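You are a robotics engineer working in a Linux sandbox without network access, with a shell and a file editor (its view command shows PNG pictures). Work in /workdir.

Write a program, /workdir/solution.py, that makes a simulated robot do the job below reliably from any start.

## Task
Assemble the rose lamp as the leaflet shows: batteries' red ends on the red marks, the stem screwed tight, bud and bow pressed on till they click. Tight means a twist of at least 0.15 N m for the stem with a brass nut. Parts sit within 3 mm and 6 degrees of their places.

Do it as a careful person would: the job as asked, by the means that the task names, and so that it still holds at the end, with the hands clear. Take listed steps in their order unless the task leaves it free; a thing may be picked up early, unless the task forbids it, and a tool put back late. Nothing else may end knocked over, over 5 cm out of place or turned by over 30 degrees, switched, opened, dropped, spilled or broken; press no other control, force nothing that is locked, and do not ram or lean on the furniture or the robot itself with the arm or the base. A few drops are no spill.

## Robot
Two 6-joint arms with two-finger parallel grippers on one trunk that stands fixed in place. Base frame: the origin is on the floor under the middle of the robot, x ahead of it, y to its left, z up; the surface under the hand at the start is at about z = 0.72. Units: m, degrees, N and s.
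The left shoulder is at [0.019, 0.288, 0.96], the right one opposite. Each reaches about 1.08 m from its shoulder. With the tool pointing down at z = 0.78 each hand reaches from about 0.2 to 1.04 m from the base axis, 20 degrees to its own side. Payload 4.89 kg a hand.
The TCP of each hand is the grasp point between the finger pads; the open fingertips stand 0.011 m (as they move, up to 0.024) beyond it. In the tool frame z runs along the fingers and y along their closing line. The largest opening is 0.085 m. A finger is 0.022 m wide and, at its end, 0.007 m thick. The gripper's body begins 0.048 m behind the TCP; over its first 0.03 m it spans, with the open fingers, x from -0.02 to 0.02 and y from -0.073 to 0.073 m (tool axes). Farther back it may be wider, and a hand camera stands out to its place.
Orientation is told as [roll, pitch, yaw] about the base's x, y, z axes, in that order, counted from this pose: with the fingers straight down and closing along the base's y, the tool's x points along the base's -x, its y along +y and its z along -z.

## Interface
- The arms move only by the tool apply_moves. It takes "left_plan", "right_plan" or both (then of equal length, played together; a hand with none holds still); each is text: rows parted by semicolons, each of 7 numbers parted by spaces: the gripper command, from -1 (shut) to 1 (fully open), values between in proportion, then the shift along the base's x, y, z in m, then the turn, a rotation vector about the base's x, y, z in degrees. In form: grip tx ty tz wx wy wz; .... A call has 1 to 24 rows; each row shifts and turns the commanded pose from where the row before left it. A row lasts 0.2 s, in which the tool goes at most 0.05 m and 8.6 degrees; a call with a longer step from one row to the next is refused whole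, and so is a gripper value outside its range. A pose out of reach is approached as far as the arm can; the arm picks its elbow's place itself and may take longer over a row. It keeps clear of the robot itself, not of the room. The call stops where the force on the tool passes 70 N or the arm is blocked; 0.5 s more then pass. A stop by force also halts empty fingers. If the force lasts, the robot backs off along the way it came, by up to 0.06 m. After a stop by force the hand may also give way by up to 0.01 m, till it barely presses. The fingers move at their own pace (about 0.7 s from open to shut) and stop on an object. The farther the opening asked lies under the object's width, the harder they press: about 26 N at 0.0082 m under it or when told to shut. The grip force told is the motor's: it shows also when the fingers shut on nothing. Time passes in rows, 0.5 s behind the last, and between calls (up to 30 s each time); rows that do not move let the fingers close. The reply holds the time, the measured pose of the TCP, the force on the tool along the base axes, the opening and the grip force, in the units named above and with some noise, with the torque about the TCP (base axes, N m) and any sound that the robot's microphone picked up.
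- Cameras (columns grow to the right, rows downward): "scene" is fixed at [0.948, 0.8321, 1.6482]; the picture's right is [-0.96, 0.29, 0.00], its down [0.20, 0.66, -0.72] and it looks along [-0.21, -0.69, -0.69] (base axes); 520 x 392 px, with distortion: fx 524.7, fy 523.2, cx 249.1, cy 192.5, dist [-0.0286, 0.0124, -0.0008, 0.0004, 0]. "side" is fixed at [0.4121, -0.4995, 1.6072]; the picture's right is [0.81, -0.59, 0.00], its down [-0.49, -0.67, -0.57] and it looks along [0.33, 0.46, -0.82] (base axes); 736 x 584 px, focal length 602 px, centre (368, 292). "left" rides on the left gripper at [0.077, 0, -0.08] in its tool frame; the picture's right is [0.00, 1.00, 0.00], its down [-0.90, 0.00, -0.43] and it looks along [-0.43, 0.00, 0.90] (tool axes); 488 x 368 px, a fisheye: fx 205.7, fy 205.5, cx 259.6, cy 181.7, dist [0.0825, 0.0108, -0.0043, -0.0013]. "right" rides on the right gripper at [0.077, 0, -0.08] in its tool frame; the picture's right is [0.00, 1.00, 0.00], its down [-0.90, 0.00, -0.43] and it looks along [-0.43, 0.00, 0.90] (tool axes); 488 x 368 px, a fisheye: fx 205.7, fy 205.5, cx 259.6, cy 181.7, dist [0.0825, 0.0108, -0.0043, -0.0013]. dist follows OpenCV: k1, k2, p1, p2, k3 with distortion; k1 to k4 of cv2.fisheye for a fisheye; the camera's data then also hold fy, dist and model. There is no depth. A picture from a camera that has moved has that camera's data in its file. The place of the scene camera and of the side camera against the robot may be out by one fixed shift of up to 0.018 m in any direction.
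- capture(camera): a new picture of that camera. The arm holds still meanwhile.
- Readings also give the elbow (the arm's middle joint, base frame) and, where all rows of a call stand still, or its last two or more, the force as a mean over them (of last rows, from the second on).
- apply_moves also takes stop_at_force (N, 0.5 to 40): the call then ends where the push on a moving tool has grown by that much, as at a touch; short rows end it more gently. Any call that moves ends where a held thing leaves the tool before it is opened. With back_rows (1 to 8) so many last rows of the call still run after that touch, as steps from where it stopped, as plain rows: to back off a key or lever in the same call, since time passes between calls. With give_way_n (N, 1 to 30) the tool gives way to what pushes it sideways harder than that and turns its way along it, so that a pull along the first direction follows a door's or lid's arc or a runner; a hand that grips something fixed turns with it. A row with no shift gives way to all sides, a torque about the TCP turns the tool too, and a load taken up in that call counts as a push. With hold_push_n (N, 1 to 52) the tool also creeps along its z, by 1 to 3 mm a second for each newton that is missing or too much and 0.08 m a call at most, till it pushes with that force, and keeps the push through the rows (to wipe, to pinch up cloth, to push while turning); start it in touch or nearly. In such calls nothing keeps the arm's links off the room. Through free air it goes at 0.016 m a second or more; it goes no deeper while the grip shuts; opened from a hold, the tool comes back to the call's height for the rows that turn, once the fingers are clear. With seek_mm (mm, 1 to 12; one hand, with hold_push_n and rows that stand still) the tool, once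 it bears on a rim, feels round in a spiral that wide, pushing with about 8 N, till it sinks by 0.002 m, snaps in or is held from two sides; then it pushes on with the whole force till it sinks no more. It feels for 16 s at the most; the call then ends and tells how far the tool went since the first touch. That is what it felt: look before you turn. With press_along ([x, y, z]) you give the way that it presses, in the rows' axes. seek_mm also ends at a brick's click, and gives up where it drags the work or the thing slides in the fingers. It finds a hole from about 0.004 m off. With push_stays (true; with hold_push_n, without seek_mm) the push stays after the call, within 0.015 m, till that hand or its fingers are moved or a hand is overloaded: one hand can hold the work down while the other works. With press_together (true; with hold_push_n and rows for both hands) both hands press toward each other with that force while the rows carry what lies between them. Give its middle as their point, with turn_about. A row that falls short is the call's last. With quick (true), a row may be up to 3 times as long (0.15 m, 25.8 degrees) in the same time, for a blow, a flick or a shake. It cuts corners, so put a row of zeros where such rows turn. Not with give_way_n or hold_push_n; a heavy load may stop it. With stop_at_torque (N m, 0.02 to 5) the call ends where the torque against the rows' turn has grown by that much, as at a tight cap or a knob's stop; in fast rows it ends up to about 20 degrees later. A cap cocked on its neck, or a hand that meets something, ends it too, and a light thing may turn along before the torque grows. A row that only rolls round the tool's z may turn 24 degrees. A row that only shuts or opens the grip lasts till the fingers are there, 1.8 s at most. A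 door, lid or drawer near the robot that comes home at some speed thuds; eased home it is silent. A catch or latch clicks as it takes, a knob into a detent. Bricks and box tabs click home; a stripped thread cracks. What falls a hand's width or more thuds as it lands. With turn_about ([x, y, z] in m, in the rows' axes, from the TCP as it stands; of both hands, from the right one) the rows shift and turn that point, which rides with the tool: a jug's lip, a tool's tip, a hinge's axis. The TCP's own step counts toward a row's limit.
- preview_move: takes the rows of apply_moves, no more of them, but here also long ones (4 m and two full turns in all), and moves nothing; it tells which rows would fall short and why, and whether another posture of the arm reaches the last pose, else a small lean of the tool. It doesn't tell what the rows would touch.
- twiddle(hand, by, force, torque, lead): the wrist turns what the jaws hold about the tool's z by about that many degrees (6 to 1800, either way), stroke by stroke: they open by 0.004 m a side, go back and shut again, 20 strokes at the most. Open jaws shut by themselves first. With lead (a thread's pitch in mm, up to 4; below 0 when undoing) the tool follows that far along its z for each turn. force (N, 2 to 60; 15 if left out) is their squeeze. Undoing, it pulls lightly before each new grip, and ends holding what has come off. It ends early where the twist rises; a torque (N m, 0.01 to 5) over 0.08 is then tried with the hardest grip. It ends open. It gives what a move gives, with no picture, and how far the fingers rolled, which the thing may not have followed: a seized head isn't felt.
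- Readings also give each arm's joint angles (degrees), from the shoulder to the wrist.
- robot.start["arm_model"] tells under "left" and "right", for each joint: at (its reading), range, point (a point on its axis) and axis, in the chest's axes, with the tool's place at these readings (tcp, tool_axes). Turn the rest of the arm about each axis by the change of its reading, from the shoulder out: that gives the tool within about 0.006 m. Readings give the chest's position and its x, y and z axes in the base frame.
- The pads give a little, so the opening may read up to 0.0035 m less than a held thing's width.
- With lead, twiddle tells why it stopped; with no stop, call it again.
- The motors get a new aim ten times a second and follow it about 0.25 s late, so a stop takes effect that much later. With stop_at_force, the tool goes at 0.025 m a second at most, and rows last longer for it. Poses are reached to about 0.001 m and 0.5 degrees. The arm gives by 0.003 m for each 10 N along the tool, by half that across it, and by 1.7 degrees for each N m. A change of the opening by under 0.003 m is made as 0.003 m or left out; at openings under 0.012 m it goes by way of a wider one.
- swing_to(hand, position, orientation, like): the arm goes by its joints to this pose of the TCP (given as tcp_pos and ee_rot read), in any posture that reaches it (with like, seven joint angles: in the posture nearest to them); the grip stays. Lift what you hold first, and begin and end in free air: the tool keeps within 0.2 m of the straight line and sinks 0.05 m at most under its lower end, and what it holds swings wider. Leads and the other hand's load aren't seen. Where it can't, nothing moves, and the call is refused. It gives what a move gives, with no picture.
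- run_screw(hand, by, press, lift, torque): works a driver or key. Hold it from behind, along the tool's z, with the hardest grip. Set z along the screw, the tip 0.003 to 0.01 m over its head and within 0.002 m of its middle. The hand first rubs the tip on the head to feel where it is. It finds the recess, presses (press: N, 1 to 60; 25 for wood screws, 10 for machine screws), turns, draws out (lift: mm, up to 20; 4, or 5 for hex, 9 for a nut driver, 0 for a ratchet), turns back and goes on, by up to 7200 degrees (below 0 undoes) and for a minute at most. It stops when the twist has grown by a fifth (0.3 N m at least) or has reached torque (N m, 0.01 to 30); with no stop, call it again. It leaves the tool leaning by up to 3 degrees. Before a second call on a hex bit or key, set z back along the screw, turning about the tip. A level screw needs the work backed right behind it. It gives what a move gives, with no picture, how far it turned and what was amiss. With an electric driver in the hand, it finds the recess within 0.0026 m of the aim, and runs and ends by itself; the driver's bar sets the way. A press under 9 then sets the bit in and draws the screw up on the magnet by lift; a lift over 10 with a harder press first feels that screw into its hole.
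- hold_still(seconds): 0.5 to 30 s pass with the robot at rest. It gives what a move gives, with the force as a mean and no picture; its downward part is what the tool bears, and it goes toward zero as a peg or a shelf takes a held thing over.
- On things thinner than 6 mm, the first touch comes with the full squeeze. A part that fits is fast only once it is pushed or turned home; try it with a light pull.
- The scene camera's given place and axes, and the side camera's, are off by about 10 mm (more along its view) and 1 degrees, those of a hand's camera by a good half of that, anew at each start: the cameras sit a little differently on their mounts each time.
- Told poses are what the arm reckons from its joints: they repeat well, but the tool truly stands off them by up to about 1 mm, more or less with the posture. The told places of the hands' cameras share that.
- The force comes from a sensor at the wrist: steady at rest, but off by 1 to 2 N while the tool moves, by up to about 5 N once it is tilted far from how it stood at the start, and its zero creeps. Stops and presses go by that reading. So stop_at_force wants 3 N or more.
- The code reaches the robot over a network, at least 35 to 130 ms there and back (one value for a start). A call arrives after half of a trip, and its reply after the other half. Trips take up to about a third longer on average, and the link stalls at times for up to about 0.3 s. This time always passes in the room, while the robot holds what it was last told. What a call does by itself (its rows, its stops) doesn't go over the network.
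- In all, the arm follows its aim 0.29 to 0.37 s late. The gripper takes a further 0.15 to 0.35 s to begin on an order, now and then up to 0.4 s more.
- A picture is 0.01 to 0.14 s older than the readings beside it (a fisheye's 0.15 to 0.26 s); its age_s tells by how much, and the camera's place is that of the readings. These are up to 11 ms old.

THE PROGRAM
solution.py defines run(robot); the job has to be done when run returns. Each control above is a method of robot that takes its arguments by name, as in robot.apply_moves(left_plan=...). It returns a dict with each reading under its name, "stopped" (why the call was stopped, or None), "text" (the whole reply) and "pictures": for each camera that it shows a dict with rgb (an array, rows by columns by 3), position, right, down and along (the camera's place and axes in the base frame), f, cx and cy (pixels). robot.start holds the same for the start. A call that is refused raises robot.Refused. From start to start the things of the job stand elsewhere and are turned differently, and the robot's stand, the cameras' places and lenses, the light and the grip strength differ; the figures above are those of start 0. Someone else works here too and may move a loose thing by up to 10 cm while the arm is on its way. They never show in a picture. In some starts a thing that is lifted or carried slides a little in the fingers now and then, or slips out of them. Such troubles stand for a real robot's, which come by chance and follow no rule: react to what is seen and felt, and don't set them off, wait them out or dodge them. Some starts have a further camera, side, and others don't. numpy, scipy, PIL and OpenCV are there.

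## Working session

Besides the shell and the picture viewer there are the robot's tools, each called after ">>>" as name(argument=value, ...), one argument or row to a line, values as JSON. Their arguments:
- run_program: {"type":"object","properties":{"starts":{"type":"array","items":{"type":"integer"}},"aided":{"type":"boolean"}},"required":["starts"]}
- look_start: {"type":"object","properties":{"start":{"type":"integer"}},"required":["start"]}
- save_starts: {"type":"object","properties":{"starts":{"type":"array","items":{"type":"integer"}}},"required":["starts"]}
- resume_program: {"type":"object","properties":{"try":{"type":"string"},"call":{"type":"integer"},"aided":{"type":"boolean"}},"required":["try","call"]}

Start 0 reads:
time: 0.0
left_tcp_pos: [0.5457, 0.1276, 1.062]
left_ee_rot: [0.0, 0.0, 0.0]
left_ft_force: [0.0, 0.0, 0.0]
left_moment: [0.0, 0.0, 0.0]
left_opening: 0.0851
left_finger_force: 0.1
left_joint angles: [17.4, 9.0, 0.0, 92.2, 101.2, 90.0, 17.4]
left_elbow: [0.1209, 0.394, 1.3799]
right_tcp_pos: [0.5352, -0.2564, 0.9658]
right_ee_rot: [0.0, 0.0, 0.0]
right_ft_force: [0.0, 0.0, 0.0]
right_moment: [0.0, 0.0, 0.0]
right_opening: 0.0851
right_finger_force: 0.0
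right_joint angles: [3.5, 4.6, 0.0, 112.0, 116.6, 90.0, 3.5]
right_elbow: [0.094, -0.4112, 1.3841]
chest position: [0.0, 0.0, 0.96]
chest axes: [[1.0, 0.0, 0.0], [0.0, 1.0, 0.0], [0.0, 0.0, 1.0]]
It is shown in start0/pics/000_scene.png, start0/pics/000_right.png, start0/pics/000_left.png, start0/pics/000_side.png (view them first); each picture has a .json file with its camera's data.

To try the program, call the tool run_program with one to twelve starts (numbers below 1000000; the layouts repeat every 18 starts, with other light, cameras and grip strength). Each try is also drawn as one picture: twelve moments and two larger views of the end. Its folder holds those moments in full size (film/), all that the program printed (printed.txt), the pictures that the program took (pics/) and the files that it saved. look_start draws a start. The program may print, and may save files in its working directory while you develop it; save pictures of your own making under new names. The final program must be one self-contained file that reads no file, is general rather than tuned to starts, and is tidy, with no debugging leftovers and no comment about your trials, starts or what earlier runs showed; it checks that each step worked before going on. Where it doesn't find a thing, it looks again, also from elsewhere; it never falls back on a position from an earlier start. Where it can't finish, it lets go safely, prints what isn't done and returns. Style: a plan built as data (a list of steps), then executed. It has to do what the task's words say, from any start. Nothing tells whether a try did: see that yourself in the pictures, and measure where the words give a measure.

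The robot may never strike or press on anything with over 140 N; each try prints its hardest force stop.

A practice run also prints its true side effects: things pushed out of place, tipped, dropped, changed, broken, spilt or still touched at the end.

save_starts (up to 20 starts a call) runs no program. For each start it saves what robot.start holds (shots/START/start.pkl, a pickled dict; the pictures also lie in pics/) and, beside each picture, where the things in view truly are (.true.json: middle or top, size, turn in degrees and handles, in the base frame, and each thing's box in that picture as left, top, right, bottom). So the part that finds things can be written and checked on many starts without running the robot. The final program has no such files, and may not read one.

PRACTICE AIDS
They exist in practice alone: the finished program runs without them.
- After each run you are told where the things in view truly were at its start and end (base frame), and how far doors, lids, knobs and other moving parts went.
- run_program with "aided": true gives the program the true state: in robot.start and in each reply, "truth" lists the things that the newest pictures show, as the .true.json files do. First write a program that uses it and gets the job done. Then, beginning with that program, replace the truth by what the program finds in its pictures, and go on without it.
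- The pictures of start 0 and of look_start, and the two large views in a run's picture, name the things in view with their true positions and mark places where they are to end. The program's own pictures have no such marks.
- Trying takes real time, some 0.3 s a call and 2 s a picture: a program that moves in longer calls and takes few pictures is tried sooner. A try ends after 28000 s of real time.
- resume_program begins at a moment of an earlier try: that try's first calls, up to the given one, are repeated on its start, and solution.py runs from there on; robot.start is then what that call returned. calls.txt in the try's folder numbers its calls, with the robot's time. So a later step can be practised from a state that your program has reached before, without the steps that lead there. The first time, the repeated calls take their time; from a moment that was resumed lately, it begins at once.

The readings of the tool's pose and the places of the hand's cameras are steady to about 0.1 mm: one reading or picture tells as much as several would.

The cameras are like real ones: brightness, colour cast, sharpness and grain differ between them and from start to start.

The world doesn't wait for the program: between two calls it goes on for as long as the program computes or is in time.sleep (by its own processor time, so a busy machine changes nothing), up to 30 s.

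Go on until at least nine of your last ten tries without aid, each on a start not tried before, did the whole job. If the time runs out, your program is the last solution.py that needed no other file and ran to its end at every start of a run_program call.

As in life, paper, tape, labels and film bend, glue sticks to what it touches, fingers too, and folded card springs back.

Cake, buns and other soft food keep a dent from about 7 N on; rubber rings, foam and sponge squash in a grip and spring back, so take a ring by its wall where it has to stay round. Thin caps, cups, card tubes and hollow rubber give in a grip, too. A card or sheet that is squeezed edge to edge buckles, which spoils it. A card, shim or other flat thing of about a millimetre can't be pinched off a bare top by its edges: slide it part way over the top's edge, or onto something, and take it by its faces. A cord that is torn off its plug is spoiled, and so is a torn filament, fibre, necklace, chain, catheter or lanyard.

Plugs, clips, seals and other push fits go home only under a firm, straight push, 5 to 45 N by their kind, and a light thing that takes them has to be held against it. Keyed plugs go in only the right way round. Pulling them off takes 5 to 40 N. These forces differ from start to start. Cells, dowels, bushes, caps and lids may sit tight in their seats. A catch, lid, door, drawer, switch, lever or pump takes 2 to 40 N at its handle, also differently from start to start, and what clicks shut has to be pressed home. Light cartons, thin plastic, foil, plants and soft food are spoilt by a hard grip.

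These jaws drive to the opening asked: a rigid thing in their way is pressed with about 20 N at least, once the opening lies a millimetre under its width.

```bash
cd /workdir && ls -laR . | head -50 && for f in start0/pics/*.json; do echo $f; cat $f; echo; done; nproc; python3 -V
```

```text
.:
total 16
drwxr-xr-x  4 agent agent 4096 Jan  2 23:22 .
drwxr-xr-x 22 root  root  4096 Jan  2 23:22 ..
drwxr-xr-x  2 agent agent 4096 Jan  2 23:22 pics
drwxr-xr-x  3 agent agent 4096 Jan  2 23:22 start0

./pics:
total 8
drwxr-xr-x 2 agent agent 4096 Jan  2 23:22 .
drwxr-xr-x 4 agent agent 4096 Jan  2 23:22 ..

./start0:
total 12
drwxr-xr-x 3 agent agent 4096 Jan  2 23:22 .
drwxr-xr-x 4 agent agent 4096 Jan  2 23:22 ..
drwxr-xr-x 2 agent agent 4096 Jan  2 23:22 pics

./start0/pics:
total 1636
drwxr-xr-x 2 agent agent   4096 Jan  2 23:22 .
drwxr-xr-x 3 agent agent   4096 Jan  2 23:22 ..
-rw-r--r-- 1 agent agent    274 Jan  1  1970 000_left.json
-rw-r--r-- 1 agent agent 276692 Jan  1  1970 000_left.png
-rw-r--r-- 1 agent agent    273 Jan  1  1970 000_right.json
-rw-r--r-- 1 agent agent 264561 Jan  1  1970 000_right.png
-rw-r--r-- 1 agent agent    276 Jan  1  1970 000_scene.json
-rw-r--r-- 1 agent agent 391831 Jan  1  1970 000_scene.png
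-rw-r--r-- 1 agent agent    198 Jan  1  1970 000_side.json
-rw-r--r-- 1 agent agent 711839 Jan  1  1970 000_side.png
start0/pics/000_left.json
{"position": [0.4701, 0.1263, 1.1417], "right": [-0.0009, 1.0, -0.0006], "down": [0.9031, 0.0011, 0.4293], "along": [0.4293, -0.0002, -0.9031], "f": 205.7, "cx": 259.6, "cy": 181.7, "fy": 205.5, "dist": [0.0825, 0.0108, -0.0043, -0.0013], "model": "fisheye", "age_s": 0.203}
start0/pics/000_right.json
{"position": [0.457, -0.2569, 1.0455], "right": [-0.0007, 1.0, -0.0002], "down": [0.9033, 0.0007, 0.4291], "along": [0.4291, 0.0001, -0.9033], "f": 205.7, "cx": 259.6, "cy": 181.7, "fy": 205.5, "dist": [0.0825, 0.0108, -0.0043, -0.0013], "model": "fisheye", "age_s": 0.185}
start0/pics/000_scene.json
{"position": [0.948, 0.8321, 1.6482], "right": [-0.9571, 0.2899, 0.0], "down": [0.1997, 0.6592, -0.7249], "along": [-0.2101, -0.6938, -0.6888], "f": 524.7, "cx": 249.1, "cy": 192.5, "fy": 523.2, "dist": [-0.0286, 0.0124, -0.0008, 0.0004, 0], "model": "radial", "age_s": 0.035}
start0/pics/000_side.json
{"position": [0.4121, -0.4995, 1.6072], "right": [0.8062, -0.5917, 0.0], "down": [-0.4881, -0.665, -0.5654], "along": [0.3345, 0.4558, -0.8248], "f": 602.3, "cx": 368.0, "cy": 292.0, "age_s": 0.032}
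2
Python 3.13.15
```

View /workdir/start0/pics/000_scene.png

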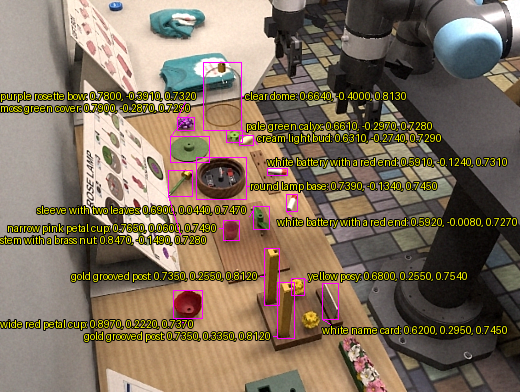

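View /workdir/start0/pics/000_right.png

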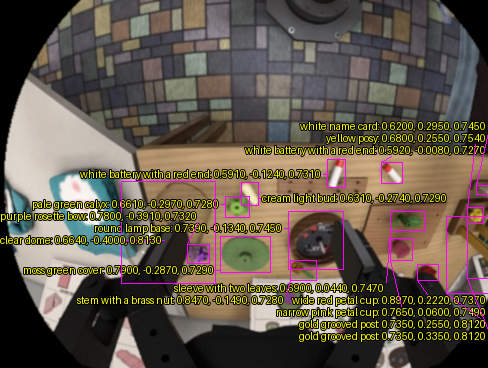

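View /workdir/start0/pics/000_left.png

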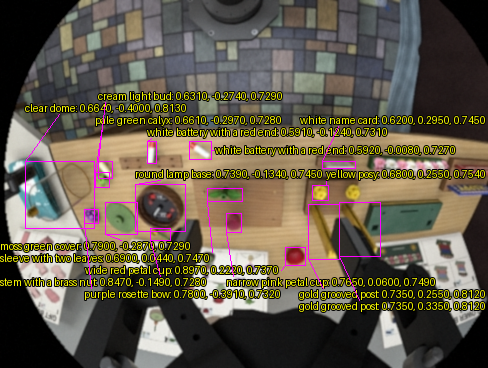

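View /workdir/start0/pics/000_side.png

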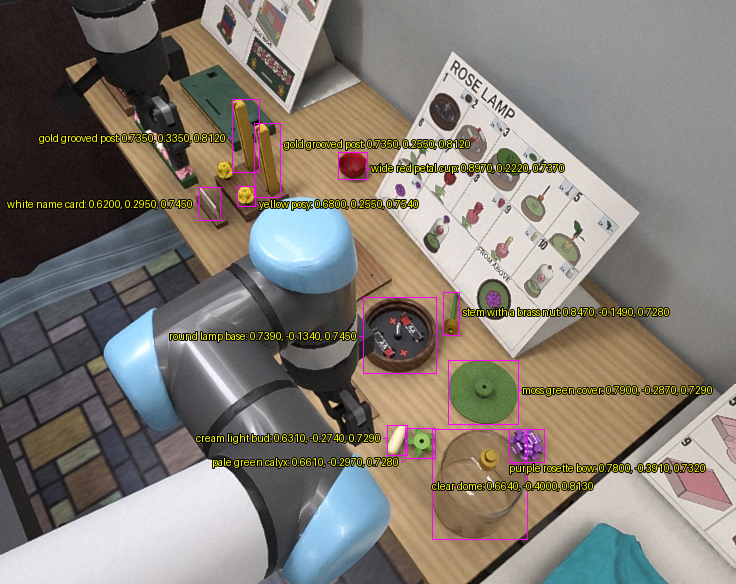

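>>> save_starts(
  starts=[0,1,2,3,4,5,6,7,8,9,10,11,12,13,14,15,16,17],
)

```text
shots/0: start.pkl, pics/000_scene.true.json, pics/000_right.true.json, pics/000_left.true.json, pics/000_side.true.json
shots/1: start.pkl, pics/000_scene.true.json, pics/000_right.true.json, pics/000_left.true.json, pics/000_side.true.json
shots/2: start.pkl, pics/000_scene.true.json, pics/000_right.true.json, pics/000_left.true.json, pics/000_side.true.json
shots/3: start.pkl, pics/000_scene.true.json, pics/000_right.true.json, pics/000_left.true.json, pics/000_side.true.json
shots/4: start.pkl, pics/000_scene.true.json, pics/000_right.true.json, pics/000_left.true.json, pics/000_side.true.json
shots/5: start.pkl, pics/000_scene.true.json, pics/000_right.true.json, pics/000_left.true.json, pics/000_side.true.json
shots/6: start.pkl, pics/000_scene.true.json, pics/000_right.true.json, pics/000_left.true.json, pics/000_side.true.json
shots/7: start.pkl, pics/000_scene.true.json, pics/000_right.true.json, pics/000_left.true.json, pics/000_side.true.json
shots/8: start.pkl, pics/000_scene.true.json, pics/000_right.true.json, pics/000_left.true.json, pics/000_side.true.json
shots/9: start.pkl, pics/000_scene.true.json, pics/000_right.true.json, pics/000_left.true.json, pics/000_side.true.json
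shots/10: start.pkl, pics/000_scene.true.json, pics/000_right.true.json, pics/000_left.true.json, pics/000_side.true.json
shots/11: start.pkl, pics/000_scene.true.json, pics/000_right.true.json, pics/000_left.true.json, pics/000_side.true.json
shots/12: start.pkl, pics/000_scene.true.json, pics/000_right.true.json, pics/000_left.true.json, pics/000_side.true.json
shots/13: start.pkl, pics/000_scene.true.json, pics/000_right.true.json, pics/000_left.true.json, pics/000_side.true.json
shots/14: start.pkl, pics/000_scene.true.json, pics/000_right.true.json, pics/000_left.true.json, pics/000_side.true.json
shots/15: start.pkl, pics/000_scene.true.json, pics/000_right.true.json, pics/000_left.true.json, pics/000_side.true.json
shots/16: start.pkl, pics/000_scene.true.json, pics/000_right.true.json, pics/000_left.true.json, pics/000_side.true.json
shots/17: start.pkl, pics/000_scene.true.json, pics/000_right.true.json, pics/000_left.true.json, pics/000_side.true.json
```

```bash
cd /workdir && ls -R shots | head -40; cat shots/0/pics/*side*.true.json; pip list 2>/dev/null; free -g; which gcc g++ cc
```

```text
shots:
0
1
10
11
12
13
14
15
16
17
2
3
4
5
6
7
8
9

shots/0:
pics
start.pkl

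shots/0/pics:
000_left.json
000_left.png
000_left.true.json
000_right.json
000_right.png
000_right.true.json
000_scene.json
000_scene.png
000_scene.true.json
000_side.json
000_side.png
000_side.true.json

shots/1:
pics
{"time_s": 0.0, "things": [{"name": "round lamp base", "centre": [0.739, -0.134, 0.745], "size": [0.124, 0.124, 0.05], "yaw": -94.0, "tilt": 0, "foot_top_z": [0.72, 0.77], "box": [363, 297, 436, 373]}, {"name": "white battery with a red end", "centre": [0.591, -0.124, 0.731], "size": [0.05, 0.014, 0.014], "yaw": 165.0, "tilt": 10, "foot_top_z": [0.719, 0.742]}, {"name": "white battery with a red end", "centre": [0.592, -0.008, 0.727], "size": [0.05, 0.014, 0.014], "yaw": -127.0, "tilt": 0, "foot_top_z": [0.72, 0.734]}, {"name": "moss green cover", "centre": [0.79, -0.287, 0.729], "size": [0.107, 0.107, 0.018], "yaw": -92.0, "tilt": 0, "foot_top_z": [0.72, 0.738], "box": [448, 360, 518, 424]}, {"name": "sleeve with two leaves", "centre": [0.69, 0.044, 0.747], "size": [0.082, 0.024, 0.034], "yaw": -87.0, "tilt": 0, "foot_top_z": [0.73, 0.764]}, {"name": "pale green calyx", "centre": [0.661, -0.297, 0.728], "size": [0.044, 0.046, 0.015], "yaw": -4.0, "tilt": 0, "foot_top_z": [0.72, 0.735], "box": [405, 428, 435, 458]}, {"name": "wide red petal cup", "centre": [0.897, 0.222, 0.737], "size": [0.055, 0.055, 0.034], "yaw": 121.0, "tilt": 0, "foot_top_z": [0.72, 0.754], "box": [338, 152, 367, 179]}, {"name": "narrow pink petal cup", "centre": [0.765, 0.06, 0.749], "size": [0.036, 0.036, 0.038], "yaw": -144.0, "tilt": 0, "foot_top_z": [0.73, 0.768]}, {"name": "clear dome", "centre": [0.664, -0.4, 0.813], "size": [0.107, 0.107, 0.186], "yaw": -89.0, "tilt": 0, "foot_top_z": [0.72, 0.906], "box": [432, 429, 527, 539]}, {"name": "stem with a brass nut", "centre": [0.847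, -0.149, 0.728], "size": [0.026, 0.026, 0.085], "yaw": -46.0, "tilt": 98, "foot_top_z": [0.707, 0.75], "box": [443, 292, 459, 335]}, {"name": "cream light bud", "centre": [0.631, -0.274, 0.729], "size": [0.018, 0.018, 0.044], "yaw": 118.0, "tilt": 90, "foot_top_z": [0.716, 0.742], "box": [387, 425, 407, 455]}, {"name": "purple rosette bow", "centre": [0.78, -0.391, 0.732], "size": [0.046, 0.046, 0.025], "yaw": -119.0, "tilt": 0, "foot_top_z": [0.72, 0.745], "box": [509, 429, 544, 462]}, {"name": "gold grooved post", "centre": [0.735, 0.255, 0.812], "size": [0.018, 0.018, 0.173], "yaw": -180.0, "tilt": 0, "foot_top_z": [0.726, 0.899], "box": [254, 123, 280, 197]}, {"name": "yellow posy", "centre": [0.68, 0.255, 0.754], "size": [0.036, 0.034, 0.056], "yaw": -90.0, "tilt": 0, "foot_top_z": [0.726, 0.782], "box": [237, 186, 255, 206]}, {"name": "white name card", "centre": [0.62, 0.295, 0.745], "size": [0.064, 0.003, 0.04], "yaw": -90.0, "tilt": 0, "foot_top_z": [0.725, 0.765], "box": [199, 187, 220, 220]}, {"name": "gold grooved post", "centre": [0.735, 0.335, 0.812], "size": [0.018, 0.018, 0.173], "yaw": -180.0, "tilt": 0, "foot_top_z": [0.726, 0.899], "box": [232, 99, 259, 172]}]}               total        used        free      shared  buff/cache   available
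Mem:               3           0           3           0           0           3
Swap:              0           0           0which: no gcc in (/usr/local/sbin:/usr/local/bin:/usr/sbin:/usr/bin:/sbin:/bin)
which: no g++ in (/usr/local/sbin:/usr/local/bin:/usr/sbin:/usr/bin:/sbin:/bin)
which: no cc in (/usr/local/sbin:/usr/local/bin:/usr/sbin:/usr/bin:/sbin:/bin)
```

```bash
cd /workdir && python3 -c "
import numpy,scipy,cv2,PIL
print(numpy.__version__,scipy.__version__,cv2.__version__,PIL.__version__)
import pkgutil
print([m.name for m in pkgutil.iter_modules() if 'site-packages' in str(m.module_finder)])
import pickle
s=pickle.load(open('shots/0/start.pkl','rb'))
for k,v in s.items():
    if k!='pictures': print(k,repr(v))
for k,v in s['pictures'].items(): print(k,{a:(b if a!='rgb' else b.shape) for a,b in v.items()})
"
cat > tr.py <<'E'
import json,glob,sys
def truth(s):
    T={}
    for f in sorted(glob.glob(f'shots/{s}/pics/*.true.json')):
        for t in json.load(open(f))['things']:
            T[(t['name'],tuple(t['centre']))]=t
    return [T[k] for k in sorted(T)]
if __name__=='__main__':
  for s in sys.argv[1:]:
    print('---',s)
    for t in truth(s):
        print('  ',t['name'][:26].ljust(26),t['centre'],t['size'],t['yaw'],t['tilt'],t['foot_top_z'],{k:v for k,v in t.items() if k not in('name','centre','size','yaw','tilt','foot_top_z','box')} or '')
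E
python3 tr.py 1 2 3 4 5
```

```text
2.3.5 1.16.1 4.12.0 12.3.0
['OpenGL', 'PIL', 'absl', 'etils', 'fsspec', 'glfw', 'importlib_resources', 'mujoco', 'numpy', 'scipy', 'typing_extensions', 'zipp']
stopped None
text 'time: 0.0\nleft_tcp_pos: [0.5457, 0.1276, 1.062]\nleft_ee_rot: [0.0, 0.0, 0.0]\nleft_ft_force: [0.0, 0.0, 0.0]\nleft_moment: [0.0, 0.0, 0.0]\nleft_opening: 0.0851\nleft_finger_force: 0.1\nleft_joint angles: [17.4, 9.0, 0.0, 92.2, 101.2, 90.0, 17.4]\nleft_elbow: [0.1209, 0.394, 1.3799]\nright_tcp_pos: [0.5352, -0.2564, 0.9658]\nright_ee_rot: [0.0, 0.0, 0.0]\nright_ft_force: [0.0, 0.0, 0.0]\nright_moment: [0.0, 0.0, 0.0]\nright_opening: 0.0851\nright_finger_force: 0.0\nright_joint angles: [3.5, 4.6, 0.0, 112.0, 116.6, 90.0, 3.5]\nright_elbow: [0.094, -0.4112, 1.3841]\nchest position: [0.0, 0.0, 0.96]\nchest axes: [[1.0, 0.0, 0.0], [0.0, 1.0, 0.0], [0.0, 0.0, 1.0]]'
time 0.0
left_tcp_pos [0.5457, 0.1276, 1.062]
left_ee_rot [0.0, 0.0, 0.0]
left_ft_force [0.0, 0.0, 0.0]
left_moment [0.0, 0.0, 0.0]
left_opening 0.0851
left_finger_force 0.1
left_joint angles [17.4, 9.0, 0.0, 92.2, 101.2, 90.0, 17.4]
left_elbow [0.1209, 0.394, 1.3799]
right_tcp_pos [0.5352, -0.2564, 0.9658]
right_ee_rot [0.0, 0.0, 0.0]
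right_ft_force [0.0, 0.0, 0.0]
right_moment [0.0, 0.0, 0.0]
right_opening 0.0851
right_finger_force 0.0
right_joint angles [3.5, 4.6, 0.0, 112.0, 116.6, 90.0, 3.5]
right_elbow [0.094, -0.4112, 1.3841]
chest position [0.0, 0.0, 0.96]
chest axes [[1.0, 0.0, 0.0], [0.0, 1.0, 0.0], [0.0, 0.0, 1.0]]
arm_model {'left': {'at': [17.38, 8.96, 0.0, 92.21, 101.19, 89.99, 17.38], 'range': [[-170.0, 170.0], [-95.0, 112.0], [0.0, 0.0], [2.0, 164.0], [-66.0, 273.0], [-170.0, 170.0], [-175.0, 175.0]], 'point': [[0.06, 0.42, 0.0], [0.0188, 0.2883, 0.0], [0.0188, 0.2883, 0.0], [0.1211, 0.3935, 0.4198], [0.4881, 0.2787, 0.3439], [0.4502, 0.1575, 0.3439], [0.5457, 0.1276, 0.2439]], 'axis': [[0.0, 0.0, -1.0], [0.2986, 0.9544, 0.0], [0.0, 0.0, 0.0], [0.2986, 0.9544, 0.0], [-0.2986, -0.9544, 0.0], [0.9544, -0.2986, 0.0004], [-0.0004, 0.0003, 1.0]], 'slides': [False, False, False, False, False, False, False], 'tcp': [0.5457, 0.1276, 0.1019], 'tool_axes': [[-1.0, -0.0001, -0.0004], [-0.0001, 1.0, -0.0003], [0.0004, -0.0003, -1.0]]}, 'right': {'at': [3.53, 4.61, 0.0, 112.04, 116.64, 90.0, 3.53], 'range': [[-170.0, 170.0], [-95.0, 112.0], [0.0, 0.0], [2.0, 164.0], [-66.0, 273.0], [-170.0, 170.0], [-175.0, 175.0]], 'point': [[0.06, -0.42, 0.0], [0.0515, -0.2823, 0.0], [0.0515, -0.2823, 0.0], [0.0937, -0.4109, 0.4236], [0.4434, -0.3894, 0.2478], [0.4356, -0.2626, 0.2478], [0.5353, -0.2565, 0.1478]], 'axis': [[0.0, 0.0, 1.0], [-0.0615, 0.9981, 0.0], [0.0, 0.0, 0.0], [-0.0615, 0.9981, 0.0], [0.0615, -0.9981, 0.0], [-0.9981, -0.0615, 0.0003], [-0.0003, 0.0, -1.0]], 'slides': [False, False, False, False, False, False, False], 'tcp': [0.5353, -0.2564, 0.0057], 'tool_axes': [[-1.0, 0.0001, 0.0003], [0.0001, 1.0, 0.0], [-0.0003, 0.0, -1.0]]}}
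scene {'position': array([0.948 , 0.8321, 1.6482]), 'right': array([-0.9571,  0.2899,  0.    ]), 'down': array([ 0.1997,  0.6592, -0.7249]), 'along': array([-0.2101, -0.6938, -0.6888]), 'f': 524.7, 'cx': 249.1, 'cy': 192.5, 'fy': 523.2, 'dist': array([-0.0286,  0.0124, -0.0008,  0.0004,  0.    ]), 'model': 'radial', 'age_s': 0.035, 'rgb': (392, 520, 3)}
right {'position': array([ 0.457 , -0.2569,  1.0455]), 'right': array([-7.e-04,  1.e+00, -2.e-04]), 'down': array([9.033e-01, 7.000e-04, 4.291e-01]), 'along': array([ 4.291e-01,  1.000e-04, -9.033e-01]), 'f': 205.7, 'cx': 259.6, 'cy': 181.7, 'fy': 205.5, 'dist': array([ 0.0825,  0.0108, -0.0043, -0.0013]), 'model': 'fisheye', 'age_s': 0.185, 'rgb': (368, 488, 3)}
left {'position': array([0.4701, 0.1263, 1.1417]), 'right': array([-9.e-04,  1.e+00, -6.e-04]), 'down': array([0.9031, 0.0011, 0.4293]), 'along': array([ 4.293e-01, -2.000e-04, -9.031e-01]), 'f': 205.7, 'cx': 259.6, 'cy': 181.7, 'fy': 205.5, 'dist': array([ 0.0825,  0.0108, -0.0043, -0.0013]), 'model': 'fisheye', 'age_s': 0.203, 'rgb': (368, 488, 3)}
side {'position': array([ 0.4121, -0.4995,  1.6072]), 'right': array([ 0.8062, -0.5917,  0.    ]), 'down': array([-0.4881, -0.665 , -0.5654]), 'along': array([ 0.3345,  0.4558, -0.8248]), 'f': 602.3, 'cx': 368.0, 'cy': 292.0, 'age_s': 0.032, 'rgb': (584, 736, 3)}
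--- 1
   clear dome                 [0.714, -0.289, 0.813] [0.107, 0.107, 0.186] -94.0 0 [0.72, 0.906] 
   cream light bud            [0.731, 0.172, 0.739] [0.018, 0.018, 0.044] -94.0 90 [0.73, 0.748] 
   gold grooved post          [0.785, 0.355, 0.812] [0.018, 0.018, 0.173] -180.0 0 [0.726, 0.899] 
   moss green cover           [0.848, -0.21, 0.729] [0.107, 0.107, 0.018] -92.0 0 [0.72, 0.738] 
   narrow pink petal cup      [0.792, 0.223, 0.749] [0.036, 0.036, 0.038] -5.0 0 [0.73, 0.768] 
   pale green calyx           [0.825, 0.113, 0.738] [0.044, 0.046, 0.015] 31.0 0 [0.73, 0.745] 
   purple rosette bow         [0.747, -0.149, 0.732] [0.046, 0.046, 0.025] -65.0 0 [0.72, 0.745] 
   round lamp base            [0.78, -0.03, 0.745] [0.124, 0.124, 0.05] -87.0 0 [0.72, 0.77] 
   sleeve with two leaves     [0.66, 0.089, 0.737] [0.082, 0.024, 0.034] -160.0 0 [0.72, 0.754] 
   stem with a brass nut      [0.657, 0.26, 0.729] [0.026, 0.026, 0.085] 177.0 98 [0.705, 0.752] 
   white battery with a red e [0.667, -0.176, 0.727] [0.05, 0.014, 0.014] -86.0 0 [0.72, 0.734] 
   white battery with a red e [0.893, -0.006, 0.727] [0.05, 0.014, 0.014] 34.0 0 [0.72, 0.734] 
   white name card            [0.67, 0.395, 0.745] [0.064, 0.003, 0.04] -90.0 0 [0.725, 0.765] 
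   wide red petal cup         [1.005, 0.325, 0.737] [0.055, 0.055, 0.034] -145.0 0 [0.72, 0.754] 
   yellow posy                [0.73, 0.355, 0.754] [0.036, 0.034, 0.056] -90.0 0 [0.726, 0.782] 
   yellow posy                [0.73, 0.435, 0.754] [0.036, 0.034, 0.056] -90.0 0 [0.726, 0.782] 
--- 2
   clear dome                 [0.709, -0.353, 0.813] [0.107, 0.107, 0.186] 159.0 0 [0.72, 0.906] 
   cream light bud            [0.669, 0.09, 0.729] [0.018, 0.018, 0.044] -161.0 90 [0.719, 0.739] 
   gold grooved post          [0.785, 0.305, 0.812] [0.018, 0.018, 0.173] -180.0 0 [0.726, 0.899] 
   gold grooved post          [0.785, 0.385, 0.812] [0.018, 0.018, 0.173] -180.0 0 [0.726, 0.899] 
   moss green cover           [0.861, -0.225, 0.729] [0.107, 0.107, 0.018] 90.0 0 [0.72, 0.738] 
   narrow pink petal cup      [0.896, 0.141, 0.739] [0.036, 0.036, 0.038] -63.0 0 [0.72, 0.758] 
   pale green calyx           [0.628, -0.048, 0.728] [0.044, 0.046, 0.015] 7.0 0 [0.72, 0.735] 
   purple rosette bow         [0.902, -0.354, 0.732] [0.046, 0.046, 0.025] -80.0 0 [0.72, 0.745] 
   round lamp base            [0.818, -0.086, 0.745] [0.124, 0.124, 0.05] -92.0 0 [0.72, 0.77] 
   sleeve with two leaves     [0.797, 0.04, 0.747] [0.082, 0.024, 0.034] 160.0 0 [0.73, 0.764] 
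   stem with a brass nut      [0.84, 0.244, 0.729] [0.026, 0.026, 0.085] -100.0 98 [0.706, 0.751] 
   white battery with a red e [0.628, 0.011, 0.727] [0.05, 0.014, 0.014] -11.0 0 [0.72, 0.734] 
   white battery with a red e [0.751, -0.229, 0.727] [0.05, 0.014, 0.014] 37.0 0 [0.72, 0.734] 
   white name card            [0.67, 0.345, 0.745] [0.064, 0.003, 0.04] -90.0 0 [0.725, 0.765] 
   wide red petal cup         [0.739, 0.145, 0.747] [0.055, 0.055, 0.034] -42.0 0 [0.73, 0.764] 
   yellow posy                [0.73, 0.305, 0.754] [0.036, 0.034, 0.056] -90.0 0 [0.726, 0.782] 
--- 3
   clear dome                 [0.729, -0.273, 0.813] [0.107, 0.107, 0.186] -87.0 0 [0.72, 0.906] 
   cream light bud            [0.868, 0.35, 0.729] [0.018, 0.018, 0.044] 166.0 90 [0.719, 0.739] 
   gold grooved post          [0.785, 0.355, 0.812] [0.018, 0.018, 0.173] -180.0 0 [0.726, 0.899] 
   gold grooved post          [0.785, 0.435, 0.812] [0.018, 0.018, 0.173] -180.0 0 [0.726, 0.899] 
   moss green cover           [0.944, -0.27, 0.729] [0.107, 0.107, 0.018] -9.0 0 [0.72, 0.738] 
   narrow pink petal cup      [0.879, 0.178, 0.739] [0.036, 0.036, 0.038] -43.0 0 [0.72, 0.758] 
   pale green calyx           [0.664, 0.162, 0.728] [0.044, 0.046, 0.015] -175.0 0 [0.72, 0.735] 
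   purple rosette bow         [0.631, -0.144, 0.732] [0.046, 0.046, 0.025] 159.0 0 [0.72, 0.745] 
   round lamp base            [0.82, -0.01, 0.745] [0.124, 0.124, 0.05] -109.0 0 [0.72, 0.77] 
   sleeve with two leaves     [0.647, 0.045, 0.737] [0.082, 0.024, 0.034] -81.0 0 [0.72, 0.754] 
   stem with a brass nut      [0.664, 0.285, 0.728] [0.026, 0.026, 0.085] 156.0 98 [0.707, 0.75] 
   white battery with a red e [0.711, -0.162, 0.727] [0.05, 0.014, 0.014] 75.0 0 [0.72, 0.734] 
   white battery with a red e [0.779, -0.146, 0.727] [0.05, 0.014, 0.014] -129.0 0 [0.72, 0.734] 
   wide red petal cup         [0.774, 0.164, 0.747] [0.055, 0.055, 0.034] 100.0 0 [0.73, 0.764] 
   yellow posy                [0.73, 0.355, 0.754] [0.036, 0.034, 0.056] -90.0 0 [0.726, 0.782] 
   yellow posy                [0.73, 0.435, 0.754] [0.036, 0.034, 0.056] -90.0 0 [0.726, 0.782] 
--- 4
   clear dome                 [0.744, -0.305, 0.813] [0.107, 0.107, 0.186] 99.0 0 [0.72, 0.906] 
   cream light bud            [0.914, -0.225, 0.729] [0.018, 0.018, 0.044] -39.0 90 [0.719, 0.739] 
   gold grooved post          [0.835, 0.305, 0.812] [0.018, 0.018, 0.173] -180.0 0 [0.726, 0.899] 
   gold grooved post          [0.835, 0.385, 0.812] [0.018, 0.018, 0.173] -180.0 0 [0.726, 0.899] 
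   moss green cover           [0.91, -0.347, 0.729] [0.107, 0.107, 0.018] -9.0 0 [0.72, 0.738] 
   narrow pink petal cup      [0.678, 0.016, 0.739] [0.036, 0.036, 0.038] -4.0 0 [0.72, 0.758] 
   pale green calyx           [0.705, 0.191, 0.728] [0.044, 0.046, 0.015] -138.0 0 [0.72, 0.735] 
   purple rosette bow         [0.664, -0.188, 0.732] [0.046, 0.046, 0.025] -100.0 0 [0.72, 0.745] 
   round lamp base            [0.83, -0.083, 0.745] [0.124, 0.124, 0.05] 73.0 0 [0.72, 0.77] 
   sleeve with two leaves     [0.84, 0.103, 0.747] [0.082, 0.024, 0.034] -151.0 0 [0.73, 0.764] 
   stem with a brass nut      [0.745, 0.088, 0.733] [0.026, 0.026, 0.085] 131.0 90 [0.72, 0.747] 
   white battery with a red e [0.681, -0.109, 0.727] [0.05, 0.014, 0.014] -100.0 0 [0.72, 0.734] 
   white battery with a red e [0.948, -0.086, 0.727] [0.05, 0.014, 0.014] -44.0 0 [0.72, 0.734] 
   white name card            [0.72, 0.345, 0.745] [0.064, 0.003, 0.04] -90.0 0 [0.725, 0.765] 
   wide red petal cup         [0.931, 0.245, 0.737] [0.055, 0.055, 0.034] 5.0 0 [0.72, 0.754] 
   yellow posy                [0.78, 0.305, 0.754] [0.036, 0.034, 0.056] -90.0 0 [0.726, 0.782] 
--- 5
   clear dome                 [0.61, -0.29, 0.813] [0.107, 0.107, 0.186] -93.0 0 [0.72, 0.906] 
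   cream light bud            [0.832, 0.211, 0.729] [0.018, 0.018, 0.044] -29.0 90 [0.719, 0.739] 
   gold grooved post          [0.735, 0.355, 0.812] [0.018, 0.018, 0.173] -180.0 0 [0.726, 0.899] 
   gold grooved post          [0.735, 0.435, 0.812] [0.018, 0.018, 0.173] -180.0 0 [0.726, 0.899] 
   moss green cover           [0.754, -0.284, 0.729] [0.107, 0.107, 0.018] -20.0 0 [0.72, 0.738] 
   narrow pink petal cup      [0.606, 0.274, 0.739] [0.036, 0.036, 0.038] -9.0 0 [0.72, 0.758] 
   pale green calyx           [0.65, 0.077, 0.729] [0.044, 0.046, 0.015] 101.0 6 [0.718, 0.74] 
   purple rosette bow         [0.632, -0.182, 0.732] [0.046, 0.046, 0.025] -20.0 0 [0.72, 0.745] 
   round lamp base            [0.764, -0.031, 0.745] [0.124, 0.124, 0.05] -85.0 0 [0.72, 0.77] 
   sleeve with two leaves     [0.593, 0.077, 0.737] [0.082, 0.024, 0.034] -109.0 0 [0.72, 0.754] 
   stem with a brass nut      [0.755, 0.12, 0.738] [0.026, 0.026, 0.085] 177.0 98 [0.714, 0.762] 
   white battery with a red e [0.689, -0.047, 0.727] [0.05, 0.014, 0.014] -105.0 63 [0.718, 0.736] 
   white battery with a red e [0.843, 0.084, 0.727] [0.05, 0.014, 0.014] 85.0 0 [0.72, 0.734] 
   white name card            [0.62, 0.395, 0.745] [0.064, 0.003, 0.04] -90.0 0 [0.725, 0.765] 
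   wide red petal cup         [0.936, 0.322, 0.737] [0.055, 0.055, 0.034] 166.0 0 [0.72, 0.754] 
   yellow posy                [0.68, 0.355, 0.754] [0.036, 0.034, 0.056] -90.0 0 [0.726, 0.782] 
```

```bash
cd /workdir && mkdir -p v && python3 -c "
from PIL import Image
im=Image.open('shots/0/pics/000_side.png')
im.crop((330,40,660,560)).resize((990,1560),Image.LANCZOS).save('v/a.png')
W=Image.new('RGB',(1800,1428))
for i in range(9):
    im=Image.open(f'shots/{i+1}/pics/000_side.png');print(im.size)
    W.paste(im.resize((600,476)),(i%3*600,i//3*476))
W.save('v/b.png')
"
```

```text
(736, 584)
(736, 584)
(736, 584)
(736, 584)
(736, 584)
(736, 584)
(736, 584)
(736, 584)
(736, 584)
```

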